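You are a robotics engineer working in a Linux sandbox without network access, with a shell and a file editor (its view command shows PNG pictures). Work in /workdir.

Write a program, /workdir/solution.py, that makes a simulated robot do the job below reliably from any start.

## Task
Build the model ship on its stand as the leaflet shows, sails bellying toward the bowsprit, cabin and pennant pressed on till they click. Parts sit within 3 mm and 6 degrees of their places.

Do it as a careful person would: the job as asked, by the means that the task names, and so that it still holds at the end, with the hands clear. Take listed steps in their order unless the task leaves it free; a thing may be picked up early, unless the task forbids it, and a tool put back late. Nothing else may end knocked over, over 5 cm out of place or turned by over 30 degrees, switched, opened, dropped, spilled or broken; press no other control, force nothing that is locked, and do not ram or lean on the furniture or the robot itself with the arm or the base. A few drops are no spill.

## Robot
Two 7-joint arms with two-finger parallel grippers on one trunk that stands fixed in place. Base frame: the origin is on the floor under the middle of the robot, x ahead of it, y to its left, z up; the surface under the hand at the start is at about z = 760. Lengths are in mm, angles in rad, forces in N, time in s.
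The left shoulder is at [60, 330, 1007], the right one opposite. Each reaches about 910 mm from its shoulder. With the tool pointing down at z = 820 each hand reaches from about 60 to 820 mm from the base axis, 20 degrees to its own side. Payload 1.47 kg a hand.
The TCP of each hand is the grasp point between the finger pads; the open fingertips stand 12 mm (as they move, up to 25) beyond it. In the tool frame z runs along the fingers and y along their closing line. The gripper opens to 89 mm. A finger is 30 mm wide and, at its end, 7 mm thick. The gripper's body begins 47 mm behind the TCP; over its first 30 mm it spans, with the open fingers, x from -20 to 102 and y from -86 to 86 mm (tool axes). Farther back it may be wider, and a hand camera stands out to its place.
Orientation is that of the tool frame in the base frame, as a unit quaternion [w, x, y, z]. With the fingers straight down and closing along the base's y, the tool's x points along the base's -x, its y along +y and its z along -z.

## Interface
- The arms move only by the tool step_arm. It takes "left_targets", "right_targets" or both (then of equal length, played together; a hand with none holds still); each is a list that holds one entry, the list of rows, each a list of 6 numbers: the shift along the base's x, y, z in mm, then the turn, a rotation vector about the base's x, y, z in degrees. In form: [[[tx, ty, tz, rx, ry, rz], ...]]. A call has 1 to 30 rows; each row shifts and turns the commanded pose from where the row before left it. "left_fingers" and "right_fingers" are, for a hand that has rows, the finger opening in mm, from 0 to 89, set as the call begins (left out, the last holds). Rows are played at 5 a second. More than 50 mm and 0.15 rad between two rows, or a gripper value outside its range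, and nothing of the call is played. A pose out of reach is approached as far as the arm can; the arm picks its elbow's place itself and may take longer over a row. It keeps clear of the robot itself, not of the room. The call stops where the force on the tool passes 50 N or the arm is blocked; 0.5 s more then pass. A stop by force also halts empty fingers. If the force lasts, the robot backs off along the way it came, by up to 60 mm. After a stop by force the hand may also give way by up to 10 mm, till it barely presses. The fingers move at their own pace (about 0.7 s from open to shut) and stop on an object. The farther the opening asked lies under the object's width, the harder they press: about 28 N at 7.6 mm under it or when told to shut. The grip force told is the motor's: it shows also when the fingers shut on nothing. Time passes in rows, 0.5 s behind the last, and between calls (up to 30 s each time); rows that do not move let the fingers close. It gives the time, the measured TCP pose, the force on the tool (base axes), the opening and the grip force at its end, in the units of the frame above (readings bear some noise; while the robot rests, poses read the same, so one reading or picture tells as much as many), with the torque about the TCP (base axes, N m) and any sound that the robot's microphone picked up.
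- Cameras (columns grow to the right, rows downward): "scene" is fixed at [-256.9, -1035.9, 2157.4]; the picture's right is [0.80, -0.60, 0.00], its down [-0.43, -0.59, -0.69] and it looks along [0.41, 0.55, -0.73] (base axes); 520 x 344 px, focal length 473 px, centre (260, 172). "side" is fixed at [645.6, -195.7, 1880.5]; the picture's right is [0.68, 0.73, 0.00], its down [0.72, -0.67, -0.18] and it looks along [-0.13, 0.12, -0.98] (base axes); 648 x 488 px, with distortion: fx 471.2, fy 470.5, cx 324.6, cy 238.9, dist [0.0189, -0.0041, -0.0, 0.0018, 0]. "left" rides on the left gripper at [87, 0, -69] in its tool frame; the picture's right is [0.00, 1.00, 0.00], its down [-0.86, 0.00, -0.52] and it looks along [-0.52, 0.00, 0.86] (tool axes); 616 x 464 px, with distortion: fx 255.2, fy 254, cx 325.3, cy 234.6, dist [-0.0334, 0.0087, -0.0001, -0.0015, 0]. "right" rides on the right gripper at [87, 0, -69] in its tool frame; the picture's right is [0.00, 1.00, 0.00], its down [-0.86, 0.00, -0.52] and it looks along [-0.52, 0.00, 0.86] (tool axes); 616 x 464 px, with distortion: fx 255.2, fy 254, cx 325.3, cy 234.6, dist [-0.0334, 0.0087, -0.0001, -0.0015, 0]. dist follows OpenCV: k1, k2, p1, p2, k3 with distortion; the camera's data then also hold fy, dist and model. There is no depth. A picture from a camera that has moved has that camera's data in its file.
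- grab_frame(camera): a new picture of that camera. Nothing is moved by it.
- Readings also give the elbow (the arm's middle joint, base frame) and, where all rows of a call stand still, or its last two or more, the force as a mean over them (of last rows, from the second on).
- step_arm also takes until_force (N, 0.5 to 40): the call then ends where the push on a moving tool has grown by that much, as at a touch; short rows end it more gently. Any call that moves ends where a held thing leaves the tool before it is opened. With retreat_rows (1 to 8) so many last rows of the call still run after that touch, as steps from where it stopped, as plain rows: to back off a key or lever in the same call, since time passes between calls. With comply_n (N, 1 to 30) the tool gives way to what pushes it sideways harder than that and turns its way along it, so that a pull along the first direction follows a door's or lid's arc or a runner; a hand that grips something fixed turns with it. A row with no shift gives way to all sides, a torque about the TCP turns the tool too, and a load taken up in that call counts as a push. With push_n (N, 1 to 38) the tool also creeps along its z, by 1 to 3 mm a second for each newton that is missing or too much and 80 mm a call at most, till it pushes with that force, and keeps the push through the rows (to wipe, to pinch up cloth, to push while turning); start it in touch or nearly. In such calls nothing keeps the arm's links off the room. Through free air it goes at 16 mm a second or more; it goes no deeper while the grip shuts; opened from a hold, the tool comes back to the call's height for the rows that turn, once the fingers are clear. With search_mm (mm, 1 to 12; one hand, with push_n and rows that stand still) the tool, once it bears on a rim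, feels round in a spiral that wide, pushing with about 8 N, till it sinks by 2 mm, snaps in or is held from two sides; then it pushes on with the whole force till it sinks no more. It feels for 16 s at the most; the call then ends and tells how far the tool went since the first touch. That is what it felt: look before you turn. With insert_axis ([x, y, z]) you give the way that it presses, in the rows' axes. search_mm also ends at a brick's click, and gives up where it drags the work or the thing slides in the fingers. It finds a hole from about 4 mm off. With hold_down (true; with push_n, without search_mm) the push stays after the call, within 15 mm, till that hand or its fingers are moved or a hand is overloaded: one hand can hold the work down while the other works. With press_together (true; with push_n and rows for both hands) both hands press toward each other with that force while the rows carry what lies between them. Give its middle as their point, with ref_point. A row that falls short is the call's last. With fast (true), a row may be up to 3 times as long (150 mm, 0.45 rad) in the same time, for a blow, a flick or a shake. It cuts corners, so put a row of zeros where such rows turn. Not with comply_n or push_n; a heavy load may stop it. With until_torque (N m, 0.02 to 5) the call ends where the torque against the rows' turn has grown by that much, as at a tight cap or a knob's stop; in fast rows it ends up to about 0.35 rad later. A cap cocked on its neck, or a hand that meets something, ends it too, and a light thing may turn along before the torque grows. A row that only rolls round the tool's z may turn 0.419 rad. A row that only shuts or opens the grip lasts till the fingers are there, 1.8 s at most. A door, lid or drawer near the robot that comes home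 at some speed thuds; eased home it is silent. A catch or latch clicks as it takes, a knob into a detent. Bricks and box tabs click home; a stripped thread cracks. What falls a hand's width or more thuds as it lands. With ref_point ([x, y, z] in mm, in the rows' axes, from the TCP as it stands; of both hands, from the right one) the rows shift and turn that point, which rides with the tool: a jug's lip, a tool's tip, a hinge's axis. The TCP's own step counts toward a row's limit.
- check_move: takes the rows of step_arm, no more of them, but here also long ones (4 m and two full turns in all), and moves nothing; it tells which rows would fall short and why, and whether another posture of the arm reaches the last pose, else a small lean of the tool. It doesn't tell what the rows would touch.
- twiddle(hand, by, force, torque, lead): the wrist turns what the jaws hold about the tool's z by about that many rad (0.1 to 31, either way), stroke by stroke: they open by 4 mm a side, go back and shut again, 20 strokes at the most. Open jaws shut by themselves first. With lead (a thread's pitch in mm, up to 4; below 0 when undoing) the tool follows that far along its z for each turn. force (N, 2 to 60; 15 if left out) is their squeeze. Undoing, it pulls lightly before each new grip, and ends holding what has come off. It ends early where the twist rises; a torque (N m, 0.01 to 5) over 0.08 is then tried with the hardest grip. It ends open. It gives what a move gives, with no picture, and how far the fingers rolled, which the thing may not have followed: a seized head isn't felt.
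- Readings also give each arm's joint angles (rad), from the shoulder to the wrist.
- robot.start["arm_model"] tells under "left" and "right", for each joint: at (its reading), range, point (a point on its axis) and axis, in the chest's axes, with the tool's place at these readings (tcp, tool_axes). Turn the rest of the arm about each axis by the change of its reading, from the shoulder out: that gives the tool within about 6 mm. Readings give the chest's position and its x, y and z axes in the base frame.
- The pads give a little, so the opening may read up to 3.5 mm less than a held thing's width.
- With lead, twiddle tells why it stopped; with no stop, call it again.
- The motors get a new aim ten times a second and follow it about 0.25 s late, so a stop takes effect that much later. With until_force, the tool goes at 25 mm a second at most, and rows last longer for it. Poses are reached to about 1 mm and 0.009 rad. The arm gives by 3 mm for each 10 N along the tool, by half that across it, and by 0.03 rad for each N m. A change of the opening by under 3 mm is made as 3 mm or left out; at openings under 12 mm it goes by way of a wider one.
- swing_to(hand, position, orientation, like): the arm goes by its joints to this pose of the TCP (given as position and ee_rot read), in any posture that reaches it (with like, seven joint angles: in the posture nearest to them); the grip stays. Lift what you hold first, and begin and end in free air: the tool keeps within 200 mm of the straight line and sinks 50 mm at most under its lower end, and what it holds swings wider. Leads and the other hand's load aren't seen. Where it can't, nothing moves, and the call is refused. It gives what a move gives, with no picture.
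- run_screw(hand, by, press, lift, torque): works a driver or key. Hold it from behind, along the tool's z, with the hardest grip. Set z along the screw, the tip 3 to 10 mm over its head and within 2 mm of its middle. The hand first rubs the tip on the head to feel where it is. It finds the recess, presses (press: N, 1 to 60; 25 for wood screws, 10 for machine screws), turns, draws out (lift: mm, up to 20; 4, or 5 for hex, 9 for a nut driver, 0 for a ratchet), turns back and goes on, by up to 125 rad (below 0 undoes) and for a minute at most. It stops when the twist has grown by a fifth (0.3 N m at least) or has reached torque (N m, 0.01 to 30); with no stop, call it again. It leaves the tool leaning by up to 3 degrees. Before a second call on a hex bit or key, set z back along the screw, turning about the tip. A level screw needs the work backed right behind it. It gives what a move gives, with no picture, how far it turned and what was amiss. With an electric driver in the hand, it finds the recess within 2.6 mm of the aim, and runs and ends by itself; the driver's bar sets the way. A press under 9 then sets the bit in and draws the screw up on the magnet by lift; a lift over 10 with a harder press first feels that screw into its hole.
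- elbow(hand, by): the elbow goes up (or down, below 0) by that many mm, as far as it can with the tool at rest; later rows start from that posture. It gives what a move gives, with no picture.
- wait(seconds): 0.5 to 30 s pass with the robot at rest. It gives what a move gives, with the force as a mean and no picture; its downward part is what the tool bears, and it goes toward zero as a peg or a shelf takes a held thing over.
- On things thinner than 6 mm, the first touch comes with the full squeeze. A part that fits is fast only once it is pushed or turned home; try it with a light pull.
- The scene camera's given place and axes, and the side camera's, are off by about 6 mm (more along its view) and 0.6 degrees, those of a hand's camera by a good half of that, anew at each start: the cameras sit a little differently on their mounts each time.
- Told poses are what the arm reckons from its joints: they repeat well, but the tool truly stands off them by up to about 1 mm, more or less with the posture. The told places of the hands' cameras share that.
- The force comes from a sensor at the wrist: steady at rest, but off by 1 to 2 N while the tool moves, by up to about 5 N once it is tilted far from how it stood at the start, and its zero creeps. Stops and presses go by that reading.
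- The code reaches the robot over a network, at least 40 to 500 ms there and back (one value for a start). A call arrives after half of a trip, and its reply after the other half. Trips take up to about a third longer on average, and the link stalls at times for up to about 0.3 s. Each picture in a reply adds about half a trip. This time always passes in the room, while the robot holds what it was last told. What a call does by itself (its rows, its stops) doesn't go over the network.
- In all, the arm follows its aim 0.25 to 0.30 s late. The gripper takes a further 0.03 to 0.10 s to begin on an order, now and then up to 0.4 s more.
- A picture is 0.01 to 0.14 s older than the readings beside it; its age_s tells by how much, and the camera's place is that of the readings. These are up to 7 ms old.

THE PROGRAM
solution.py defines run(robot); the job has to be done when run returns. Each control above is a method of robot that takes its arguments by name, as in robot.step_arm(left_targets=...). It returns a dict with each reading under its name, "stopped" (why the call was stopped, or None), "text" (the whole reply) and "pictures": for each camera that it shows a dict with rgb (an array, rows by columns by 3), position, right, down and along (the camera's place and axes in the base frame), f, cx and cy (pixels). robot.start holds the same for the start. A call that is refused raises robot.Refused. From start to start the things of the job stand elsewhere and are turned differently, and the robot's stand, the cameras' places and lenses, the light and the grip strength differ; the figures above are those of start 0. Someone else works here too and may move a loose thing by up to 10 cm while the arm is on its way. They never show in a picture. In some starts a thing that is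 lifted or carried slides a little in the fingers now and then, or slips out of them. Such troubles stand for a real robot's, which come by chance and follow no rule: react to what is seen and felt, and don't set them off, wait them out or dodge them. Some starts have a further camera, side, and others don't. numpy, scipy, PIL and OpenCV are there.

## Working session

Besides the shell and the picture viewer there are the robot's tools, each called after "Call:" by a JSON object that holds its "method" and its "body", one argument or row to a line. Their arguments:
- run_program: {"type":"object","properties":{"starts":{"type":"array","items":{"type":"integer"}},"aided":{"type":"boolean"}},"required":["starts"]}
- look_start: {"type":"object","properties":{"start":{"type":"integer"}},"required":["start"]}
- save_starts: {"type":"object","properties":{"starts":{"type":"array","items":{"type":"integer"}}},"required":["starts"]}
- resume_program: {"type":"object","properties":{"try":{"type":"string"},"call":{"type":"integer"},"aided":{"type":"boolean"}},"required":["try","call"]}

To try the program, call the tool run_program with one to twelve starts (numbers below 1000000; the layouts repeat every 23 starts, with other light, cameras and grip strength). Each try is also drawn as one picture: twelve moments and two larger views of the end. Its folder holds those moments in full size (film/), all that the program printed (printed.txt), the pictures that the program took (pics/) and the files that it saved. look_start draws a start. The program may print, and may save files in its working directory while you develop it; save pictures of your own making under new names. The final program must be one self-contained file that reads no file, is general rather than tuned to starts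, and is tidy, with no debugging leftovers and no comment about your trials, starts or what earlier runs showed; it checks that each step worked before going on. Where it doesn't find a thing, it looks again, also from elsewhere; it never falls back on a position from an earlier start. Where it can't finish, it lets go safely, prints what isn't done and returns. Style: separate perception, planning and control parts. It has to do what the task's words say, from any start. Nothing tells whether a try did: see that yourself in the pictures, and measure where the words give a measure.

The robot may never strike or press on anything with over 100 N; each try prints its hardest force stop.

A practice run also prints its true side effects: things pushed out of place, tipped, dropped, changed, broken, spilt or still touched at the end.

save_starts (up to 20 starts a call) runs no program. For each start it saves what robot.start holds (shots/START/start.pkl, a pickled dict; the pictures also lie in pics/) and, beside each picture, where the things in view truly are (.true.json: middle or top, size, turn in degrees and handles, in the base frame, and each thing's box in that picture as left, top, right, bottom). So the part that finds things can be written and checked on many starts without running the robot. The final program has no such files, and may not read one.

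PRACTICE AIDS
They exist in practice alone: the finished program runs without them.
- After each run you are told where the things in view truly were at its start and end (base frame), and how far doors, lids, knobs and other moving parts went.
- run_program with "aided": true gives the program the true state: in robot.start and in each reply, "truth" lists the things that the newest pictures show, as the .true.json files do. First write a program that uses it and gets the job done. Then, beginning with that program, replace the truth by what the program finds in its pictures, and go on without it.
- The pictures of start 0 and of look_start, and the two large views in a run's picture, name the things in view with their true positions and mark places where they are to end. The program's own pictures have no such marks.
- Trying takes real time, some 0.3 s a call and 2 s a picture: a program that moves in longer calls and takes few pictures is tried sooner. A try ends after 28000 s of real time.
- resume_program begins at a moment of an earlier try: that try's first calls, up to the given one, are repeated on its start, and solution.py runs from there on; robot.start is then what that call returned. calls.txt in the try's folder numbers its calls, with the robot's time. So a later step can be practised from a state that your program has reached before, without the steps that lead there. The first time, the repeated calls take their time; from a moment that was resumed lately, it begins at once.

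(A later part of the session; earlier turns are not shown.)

View /workdir/v/a.png

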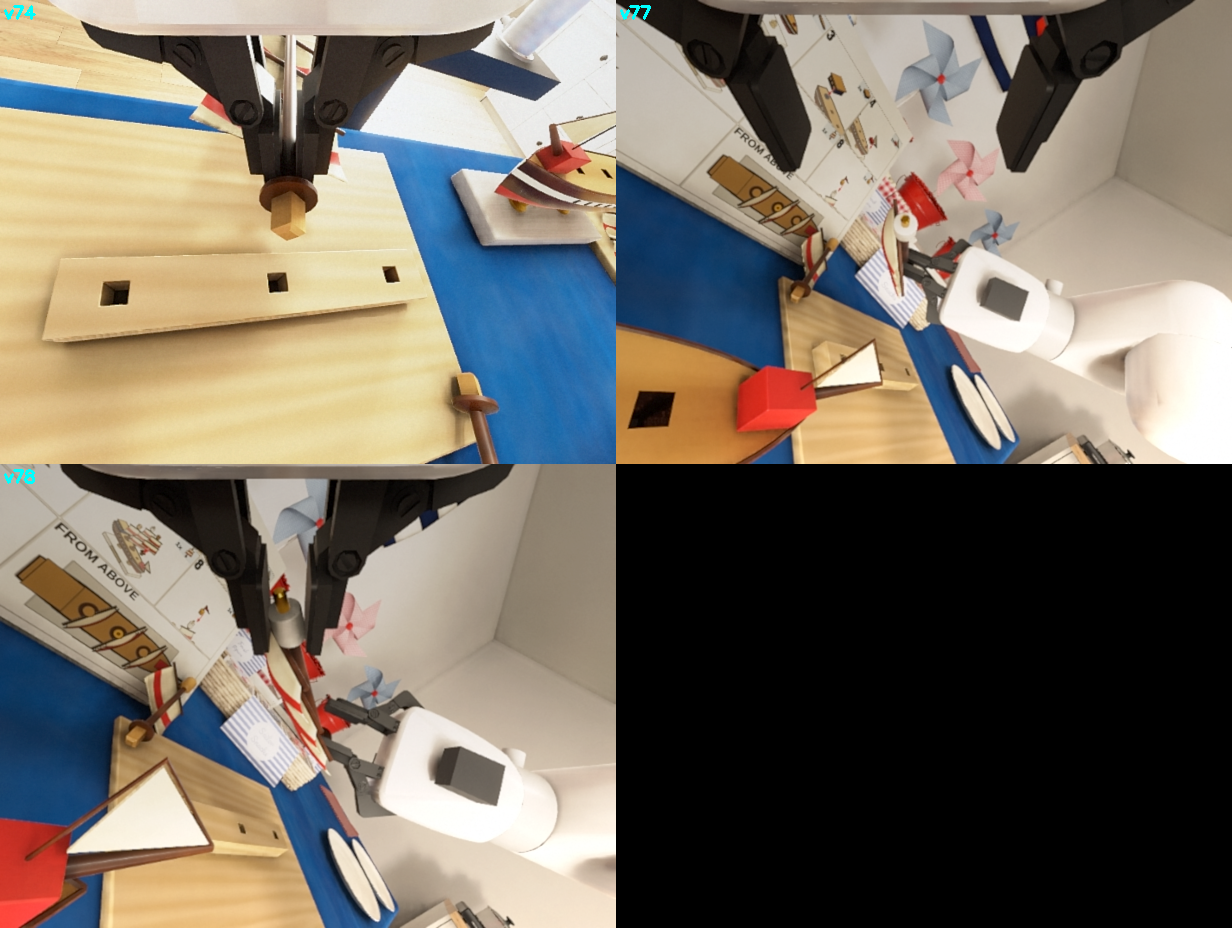

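```bash
cd /workdir && ls && wc -l src/*.py && cat ed.py build.sh lg.sh
```

```text
__pycache__
build.sh
calib_sift.py
data.py
dev_base.py
dev_tail.py
dv.py
ed.py
exp1.py
kin.py
label.py
label0.py
lg.sh
lib.py
m1.py
mkscene.py
mock.py
mount0.pkl
pal.py
pics
rs.py
runs
shots
solution.py
src
src_013
src_015
start0
t1.py
t10.py
t11.py
t12.py
t13.py
t14.py
t15.py
t16.py
t17.py
t18.py
t19.py
t2.py
t20.py
t21.py
t22.py
t23.py
t24.py
t25.py
t26.py
t27.py
t28.py
t29.py
t3.py
t30.py
t31.py
t4.py
t5.py
t6.py
t7.py
t8.py
t9.py
truth.py
tsurvey.py
tune.py
tune2.py
v
vw.py
   220 src/a_geometry.py
   166 src/b_shapes.py
   305 src/c_vision.py
   162 src/c_vision2.py
   324 src/c_vision3.py
   632 src/d_planning.py
   114 src/e_control.py
   497 src/f_job.py
  2420 total
def sub(f,a,b,n=1):
    f='/workdir/src/'+f if '/' not in f else f
    s=open(f).read(); assert s.count(a)>=1,(f,a); assert n==0 or s.count(a)==1,('many',f,a); open(f,'w').write(s.replace(a,b))
def cut(f,a,b,new):
    "replace from a up to (not including) b"
    f='/workdir/src/'+f; s=open(f).read(); i=s.index(a); j=s.index(b,i+1); open(f,'w').write(s[:i]+new+s[j:])
A,B,C1,C2,C3,P,E,J='a_geometry.py b_shapes.py c_vision.py c_vision2.py c_vision3.py d_planning.py e_control.py f_job.py'.split()
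#!/bin/bash
cd /workdir; cat src/*.py > solution.py; for f in "$@"; do cat $f >> solution.py; done; python3 -m py_compile solution.py && wc -l solution.py
#!/bin/bash
# lg.sh run start from to [all]
f=$(ls runs/$1_start$2/log.txt)
if [ -z "$5" ]; then awk -v a=$3 -v b=$4 '$1>=a && $1<=b' $f | grep -v -E '^ *[0-9]+ +[0-9]+ +\. ' | cut -c1-230; else awk -v a=$3 -v b=$4 '$1>=a && $1<=b' $f | cut -c1-200; fi
```

```bash
cd /workdir && cat src/a_geometry.py src/b_shapes.py
```

```text
"""Builds the model ship on its stand with two arms and their hand cameras.

Parts of this file: geometry, the shapes of the things, perception, planning, control, the job.
Lengths are in mm, forces in N. A pose is a 4x4 matrix.
"""
import itertools
from collections import Counter
from contextlib import contextmanager, suppress
from dataclasses import dataclass, replace
from functools import cached_property, lru_cache

import cv2
import numpy as np
from scipy.spatial import ConvexHull
from scipy.spatial.transform import Rotation

# ======================================================================================
# Geometry
# ======================================================================================

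X, Y, Z = np.eye(3)
HANDS = ("left", "right")


def pose_of(axes=None, place=(0, 0, 0)):
    pose = np.eye(4)
    if axes is not None:
        pose[:3, :3] = axes
    pose[:3, 3] = place
    return pose


def shift(x=0.0, y=0.0, z=0.0):
    return pose_of(place=(x, y, z))


def turn(axis, degrees):
    return pose_of(Rotation.from_rotvec(np.asarray(axis) * np.radians(degrees)).as_matrix())


def inverse(pose):
    return np.linalg.inv(pose)


def carry(pose, points):
    return np.asarray(points) @ pose[:3, :3].T + pose[:3, 3]


def motion(step, pivot=(0, 0, 0)):
    """The pose that turns by step[3:] (rad) about the pivot and shifts by step[:3]."""
    axes = Rotation.from_rotvec(step[3:]).as_matrix()
    return pose_of(axes, step[:3] + pivot - axes @ pivot)


def step_between(start, end):
    """Shift of the origin and rotation vector (rad) that lead from one pose to another."""
    spin = Rotation.from_matrix(end[:3, :3] @ start[:3, :3].T).as_rotvec()
    return np.r_[end[:3, 3] - start[:3, 3], spin]


def gap_between(start, end):
    """Distance and angle (degrees) between two poses."""
    step = step_between(start, end)
    return np.linalg.norm(step[:3]), np.degrees(np.linalg.norm(step[3:]))


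def blend(start, end, share):
    return motion(step_between(start, end) * share, start[:3, 3]) @ start


def heading(pose):
    return np.degrees(np.arctan2(pose[1, 0], pose[0, 0]))


def lean(pose):
    return np.degrees(np.arccos(np.clip(pose[2, 2], -1, 1)))


def unit(vectors):
    return vectors / np.maximum(np.linalg.norm(vectors, axis=-1, keepdims=True), 1e-9)


def box(*spans):
    """Corner points of a box; each span is its limits, or half its size about zero."""
    return np.array(list(itertools.product(*[(-s, s) if np.isscalar(s) else s for s in spans])), float)


def lathe(profile, at=(0, 0, 0), sides=20):
    """Corner points of a turned body; the profile lists (height, radius)."""
    angles = np.arange(sides) * 2 * np.pi / sides
    grow = 2 / (1 + np.cos(np.pi / sides))
    return at + np.array([(grow * r * np.cos(a), grow * r * np.sin(a), z)
                          for z, r in profile for a in angles])


def rod(start, end, start_radius, end_radius=None):
    along = np.subtract(end, start)
    axes = Rotation.align_vectors([along], [Z])[0].as_matrix()
    profile = [(0, start_radius), (np.linalg.norm(along), end_radius or start_radius)]
    return lathe(profile, sides=10) @ axes.T + start


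@dataclass
class Piece:
    """A convex piece of one colour; exact tells from 0 to 1 how far its outline can be relied on."""
    name: str
    colour: str
    points: np.ndarray
    exact: float = 1.0


class Shape:
    """A rigid thing made of convex pieces."""

    def __init__(self, pieces):
        self.pieces = pieces
        planes, self.first_plane, ends, sides, owner = [], [], [], [], []
        for index, piece in enumerate(pieces):
            hull = ConvexHull(piece.points)
            _, kept, face = np.unique(hull.equations.round(4), axis=0,
                                      return_index=True, return_inverse=True)
            face = face.ravel() + len(planes)
            self.first_plane.append(len(planes))
            planes.extend(hull.equations[kept])
            for one, corners in enumerate(hull.simplices):
                for corner, other in enumerate(hull.neighbors[one]):
                    if one < other and face[one] != face[other]:
                        ends.append(piece.points[np.delete(corners, corner)])
                        sides.append((face[one], face[other]))
                        owner.append(index)
        self.planes = np.array(planes, np.float32)
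        self.edge_ends, self.edge_sides, self.edge_piece = map(np.array, (ends, sides, owner))
        self.exact = np.array([piece.exact for piece in pieces])
        self.corners = np.vstack([piece.points for piece in pieces])
        self.centre = (self.corners.min(0) + self.corners.max(0)) / 2
        self.half_size = self.corners.max(0) - self.centre
        self.radius = np.linalg.norm(self.corners - self.centre, axis=1).max()
        low, high = (np.array([end(piece.points, 0) for piece in pieces], np.float32) for end in (np.min, np.max))
        self.piece_centres, self.piece_halves = (low + high) / 2, (high - low) / 2

    def cast(self, origin, rays):
        """For rays from one origin: how far each goes till it hits, and which piece it hits."""
        reach = np.full(len(rays), np.inf)
        piece = np.zeros(len(rays), int)
        near = np.linalg.norm(np.cross(unit(rays), self.centre - origin), axis=1) < self.radius
        if near.any():
            slope = rays[near].astype(np.float32) @ self.planes[:, :3].T
            slope[np.abs(slope) < 1e-9] = 1e-9
            cross = -(self.planes @ np.r_[origin, 1]).astype(np.float32) / slope
            enter = np.maximum.reduceat(np.where(slope < 0, cross, -np.inf), self.first_plane, axis=1)
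            leave = np.minimum.reduceat(np.where(slope > 0, cross, np.inf), self.first_plane, axis=1)
            enter[(enter > leave) | (enter <= 0)] = np.inf
            reach[near], piece[near] = enter.min(1), enter.argmin(1)
        return reach, piece

    def distance(self, points):
        """How far points are from the thing at least; below zero inside it."""
        height = np.asarray(points, np.float32) @ self.planes[:, :3].T + self.planes[:, 3]
        return np.maximum.reduceat(height, self.first_plane, axis=1).min(1)

    @cached_property
    def bulk(self):
        """About where the thing's centre of mass is."""
        return np.average(self.piece_centres, 0, [ConvexHull(piece.points).volume for piece in self.pieces])

    @cached_property
    def wire(self):
        """Points along all edges."""
        spacing = max(2.0, self.radius / 45)
        points = np.vstack([np.linspace(start, end, int(np.linalg.norm(end - start) / spacing) + 2)
                            for start, end in self.edge_ends])
        thinned = np.unique((points / spacing).round(), axis=0, return_index=True)[1]
        return np.vstack([points[thinned], self.corners[ConvexHull(self.corners).vertices]])

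    def nearest(self, points, limit):
        """How near the points come to the thing, as far as that is under the limit."""
        points = points[(np.abs(points - self.centre) < self.half_size + limit).all(1)].astype(np.float32)
        outside = np.maximum(np.abs(points[:, None] - self.piece_centres) - self.piece_halves, 0)
        boxed = np.sqrt((outside ** 2).sum(-1))
        near = (boxed < limit).any(1)
        if not near.any():
            return limit
        height = np.maximum.reduceat(points[near] @ self.planes[:, :3].T + self.planes[:, 3], self.first_plane, axis=1)
        return min(np.where(height > 0, np.maximum(height, boxed[near]), height).min(), limit)

    def outline(self, eye, spacing):
        """Points on the pieces' silhouettes as seen from the eye, a given angle apart.

        Gives the points, the outward normals of the planes through the eye that touch the
        pieces there, and the pieces.
        """
        facing = self.planes @ np.r_[eye, 1] > 0
        chosen = (facing[self.edge_sides[:, 0]] != facing[self.edge_sides[:, 1]]) & (self.exact[self.edge_piece] > 0)
        start, end = self.edge_ends[chosen].transpose(1, 0, 2)
        normal = np.cross(unit(start - eye), unit(end - eye))
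        total = np.r_[0, np.cumsum(np.linalg.norm(normal, axis=1) + 1e-12)]
        at = np.arange(spacing / 2, total[-1], spacing)
        edge = np.searchsorted(total, at) - 1
        share = (at - total[edge]) / np.diff(total)[edge]
        outward = self.planes[self.edge_sides[chosen], :3].sum(1)
        normal = unit(normal) * np.sign((normal * outward).sum(1))[:, None]
        points = start[edge] + share[:, None] * (end - start)[edge]
        return points, normal[edge], self.edge_piece[chosen][edge]

    def skin(self, spacing):
        """Points all over the outer surface, with their normals and pieces."""
        random = np.random.default_rng(0)
        points, normals, owner = [], [], []
        for index, piece in enumerate(self.pieces):
            hull = ConvexHull(piece.points)
            corners = piece.points[hull.simplices]
            area = np.linalg.norm(np.cross(corners[:, 1] - corners[:, 0], corners[:, 2] - corners[:, 0]), axis=1)
            count = int(np.ceil(hull.area / spacing ** 2))
            face = random.choice(len(area), count, p=area / area.sum())
            points.append(np.einsum("nc,ncd->nd", random.dirichlet(np.ones(3), count), corners[face]))
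            normals.append(hull.equations[face, :3])
            owner.append(np.full(count, index))
        points, normals, owner = map(np.concatenate, (points, normals, owner))
        outer = self.distance(points + 0.3 * normals) > 0
        return points[outer], normals[outer], owner[outer]


# ======================================================================================
# The shapes of the things
# ======================================================================================

OPEN = 89.0
TABLE = 760.0
BOARD = TABLE + 9
KEEL = 35.04
DECK = 44.46
BRACE = -25.18
STUDS = {"cabin": -94.27, "bowsprit": 91.75}
MAST_HOLES = {"tall mast": 1.71, "middle mast": 50.69, "short mast": -47.24}
MAST_HEIGHTS = {"tall mast": 183.10, "middle mast": 148.02, "short mast": 113.13}
# Each sail: the height and half length of its yard, and the height of its foot.
SAILS = {"tall mast": [(73.77, 43.82, 37.98), (115.44, 35.80, 79.65), (157.05, 27.81, 121.33)],
         "middle mast": [(77.12, 40.74, 37.99), (122.06, 32.70, 82.99)],
         "short mast": [(87.13, 37.78, 38.15)]}
# Half the hull's beam at the deck, from stern to bow.
DECK_LINE = np.array([(-125, 18.65), (-100, 22.38), (-70, 25.11), (-40, 26.24), (0, 26.51), (30, 26.31),
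                      (50, 25.19), (70, 22.43), (90, 17.31), (110, 8.72), (125, 0.51)])


def post(half, base, tip, chamfer):
    """A square post with a chamfered tip."""
    shoulder = tip - np.sign(tip - base) * chamfer
    return np.vstack([box(half, half, (base, shoulder)), box(half - chamfer, half - chamfer, (tip,))])


def sheet(corners, half):
    return np.vstack([np.add(corners, half * Y), np.add(corners, -half * Y)])


def stand_shape():
    slab = 18.57
    pieces = [Piece("slab", "white", box(99.51, 41.97, (0, slab))),
              Piece("plate", "brass", box(40, (-42.9, -42), (3, 15)), 0)]
    for x, radius in ((-45.15, 2.82), (40.03, 4.31)):
        foot, waist, flange, top = 10.58, (26.35, 5.49), 10.39, 48.23
        for name, profile in (("foot", [(slab, foot), (22.28, foot), waist]),
                              ("flange", [waist, (34.68, flange), (KEEL, flange)]),
                              ("pin", [(KEEL, radius), (top - 2, radius), (top, radius - 1.5)])):
            pieces.append(Piece(name, "brass", lathe(profile, (x, 0, 0))))
    return Shape(pieces)


def hull_ring(z, stern, bow, beam, inset=0.0):
    """The hull's outline at a height: the deck's, drawn in to these ends and this half beam."""
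    x, y = DECK_LINE.T
    x, y = np.interp(x, x[[0, -1]], (stern, bow)), y * beam / y.max()
    x, y = np.clip(x, x[0] + inset, x[-1] - 2 * inset), np.maximum(y - inset * np.hypot(1, np.gradient(y, x)), 0)
    return np.c_[np.r_[x, x], np.r_[y, -y], np.full(2 * len(x), z)]


def hull_shape():
    rings = [(0, -100.74, 99.98, 11.88), (12.23, -109.65, 109.62, 22.66), (28.37, -121.81, 119.87, 28.01),
             (34.59, -122.39, 122.89, 27.50), (DECK, -124.92, 125.82, 27.56)]
    pieces = [Piece("side", colour, np.vstack([hull_ring(*low), hull_ring(*high)]), 0.3)
              for colour, low, high in zip(("red", "brown", "white", "brown"), rings, rings[1:])]
    deck = hull_ring(DECK, -125, 125, 26.83, 1.26)
    pieces.append(Piece("deck", "oak", np.vstack([deck - 0.1 * Z, deck + 0.02 * Z])))
    hole = 5.26
    pieces += [Piece("hole", "black", box(hole, hole, 0.05) + (x, 0, DECK)) for x in MAST_HOLES.values()]
    pieces += [Piece("stud", "navy", post(6.02, 0, 8.16, 1.80) + (STUDS["cabin"], 0, DECK)),
               Piece("stud", "red", post(4.03, 0, 9.50, 1.40) + (STUDS["bowsprit"], 0, DECK))]
    return Shape(pieces)


def cabin_shape():
    eaves, wall, pitch = 21.76, 20.86, 12.97
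    pieces = [Piece("walls", "navy", box(21.74, wall, (0, eaves))),
              Piece("roof", "oak", box(23.57, 22.34, (eaves, 25.87))),
              Piece("socket", "black", box(6, 6, 0.05), 0)]
    window = box(4.36, wall + 0.2, (7.99, 17.39))
    return Shape(pieces + [Piece("window", "yellow", window + place * pitch * X) for place in (-1, 0, 1)])


def bowsprit_shape():
    spar_end, head, stay_end = (59.60, 0, 29.59), (7.83, 0, 59.43), (58.94, 0, 30.60)
    return Shape([Piece("block", "red", box((-11, 16.56), 8.84, (0, 16.48))),
                  Piece("spar", "brown", rod((12, 0, 9.93), spar_end, 3.02, 1.69)),
                  Piece("staff", "brown", rod((7.72, 0, 16), head, 0.62)),
                  Piece("stay", "brown", rod(stay_end, head, 0.70)),
                  Piece("jib", "cream", sheet([(58, 0, 31), (15, 0, 58), (18, 0, 18)], 0.4), 0)])


def pennant_shape():
    cap, staff, neck = 7.42, 1.69, 18.13
    flag = sheet([(1, 0, 25.42), (1, 0, 39.03), (30.11, 0, 32.63)], 0.17)
    return Shape([Piece("cap", "yellow", lathe([(0, cap), (13.23, cap), (neck, staff)])),
                  Piece("staff", "yellow", lathe([(neck - 1, staff), (39.34, staff)], sides=10)),
                  Piece("flag", "red", carry(turn(Z, 4), flag))])


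def sail_pieces(top, half, foot):
    """A sail under its yard as flat patches: three across, and three down with the stripe between."""
    drops = (0, 0.38, 0.63, 1)
    pieces = []
    for band, column in itertools.product(range(3), range(3)):
        across, drop = box(np.linspace(-1, 1, 4)[column:column + 2], drops[band:band + 2]).T
        belly = 6.50 + 12.92 * (1 - 0.61 * across ** 2) * np.sin(2.47 * drop)
        width = across * (half - 4.32 + 6.48 * drop)
        height = top - 1.54 + drop * (foot + 4.08 * (1 - across ** 2) - top)
        patch = np.c_[belly, width, height]
        pieces.append(Piece("sail", "red" if band == 1 else "cream", np.vstack([patch, patch + 0.3 * X]), 0.3))
    return pieces


def mast_shape(name):
    top, knob, collar = MAST_HEIGHTS[name], 8.00, 12.05
    knob_profile = [(top - 22.12, 3.90), (top - 17.95, knob), (top - 1, knob), (top, knob - 0.8)]
    pieces = [Piece("peg", "oak", post(5.05, 0, -16.85, 2.15)),
              Piece("collar", "brown", lathe([(0, collar), (2.82, collar), (5.34, 5)])),
              Piece("shaft", "brown", lathe([(5, 3.82), (top - 21, 3.16)])),
              Piece("knob", "white" if name == "tall mast" else "oak", lathe(knob_profile))]
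    if name == "tall mast":
        pin, tip = 2.85, top + 9.89
        pieces.append(Piece("pin", "brass", lathe([(top, pin), (tip - 1.5, pin), (tip, pin - 1)], sides=12)))
    rigging = []
    for height, half, foot in SAILS[name]:
        yard = rod(-half * Y, half * Y, 1.59) + (5.71, 0, height)
        rigging += [Piece("yard", "brown", yard)] + sail_pieces(height, half, foot)
    for piece in rigging:
        piece.points = carry(turn(Z, BRACE), piece.points)
    return Shape(pieces + rigging)


def board_shape():
    return Shape([Piece("board", "wood", box(154.39, 118.64, (0, BOARD - TABLE)))])


def fingertip(opening):
    """How far the fingertips stand beyond the TCP."""
    return np.sqrt(52 ** 2 - ((opening - 21) / 2) ** 2) - 27.3


@lru_cache(maxsize=None)
def gripper_shape(opening):
    tip, half = fingertip(opening), opening / 2
    pieces = [Piece("body", "white", np.vstack([box((-22, 28), 51, (-47,)), box(37, 51, (-80, -150))]), 0),
              Piece("plug", "black", box((-55, -30), 17, (-112, -78)), 0),
              Piece("camera", "black", np.vstack([box((73, 106), 15, (-95, -66)), box((37,), 15, (-125, -105))]), 0),
              Piece("wrist", "white", lathe([(-285, 40), (-150, 40)], sides=8), 0)]
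    pad = np.vstack([box(15, (half + 1.5, half + 8.00), (tip - 39, tip - 1.06)), box(13.90, (half,), (tip - 38, tip - 1.44))])
    back = box(6.69, (half + 6, half + 15.15), (tip - 45, tip - 9.61))
    knuckle = box(10, (half + 4, half + 20), (tip - 56, tip - 40))
    link = np.vstack([box(8, (half + 4, half + 20), (tip - 45,)), box(8, (10, 52 + 0.37 * opening), (-65, -42))])
    for side in (-1, 1):
        pieces += [Piece(name, "black", points * (1, side, 1), float(name in ("pad", "back")))
                   for name, points in (("pad", pad), ("back", back), ("knuckle", knuckle), ("link", link))]
    return Shape(pieces)


SHAPES = {"stand": stand_shape(), "hull": hull_shape(), "cabin": cabin_shape(), "bowsprit": bowsprit_shape(),
          "pennant": pennant_shape(), "board": board_shape(), **{name: mast_shape(name) for name in MAST_HOLES}}
# To the fingers, a sail fills the whole plane of its yard.
SOLIDS = {name: Shape(shape.pieces + [Piece("sail", "cream", carry(turn(Z, BRACE), box((4.1, 7), half + 2, (foot, top))))
                                      for top, half, foot in SAILS.get(name, ())]) for name, shape in SHAPES.items()}

# The parts in the leaflet's order: what each one goes onto, its pose there, and how deep it engages.
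ORDER = ("stand", "hull", "cabin", "bowsprit", "tall mast", "short mast", "middle mast", "pennant")
BASES = {**dict.fromkeys(ORDER[2:], "hull"), "hull": "stand", "pennant": "tall mast"}
SEATS = {"hull": shift(z=KEEL), "pennant": shift(z=MAST_HEIGHTS["tall mast"]),
         **{name: shift(x, 0, DECK) for name, x in {**STUDS, **MAST_HOLES}.items()}}
DEPTHS = {"stand": 0.0, "hull": 13.2, "cabin": 8.2, "bowsprit": 9.5, "pennant": 9.9, **dict.fromkeys(MAST_HOLES, 16.9)}
```

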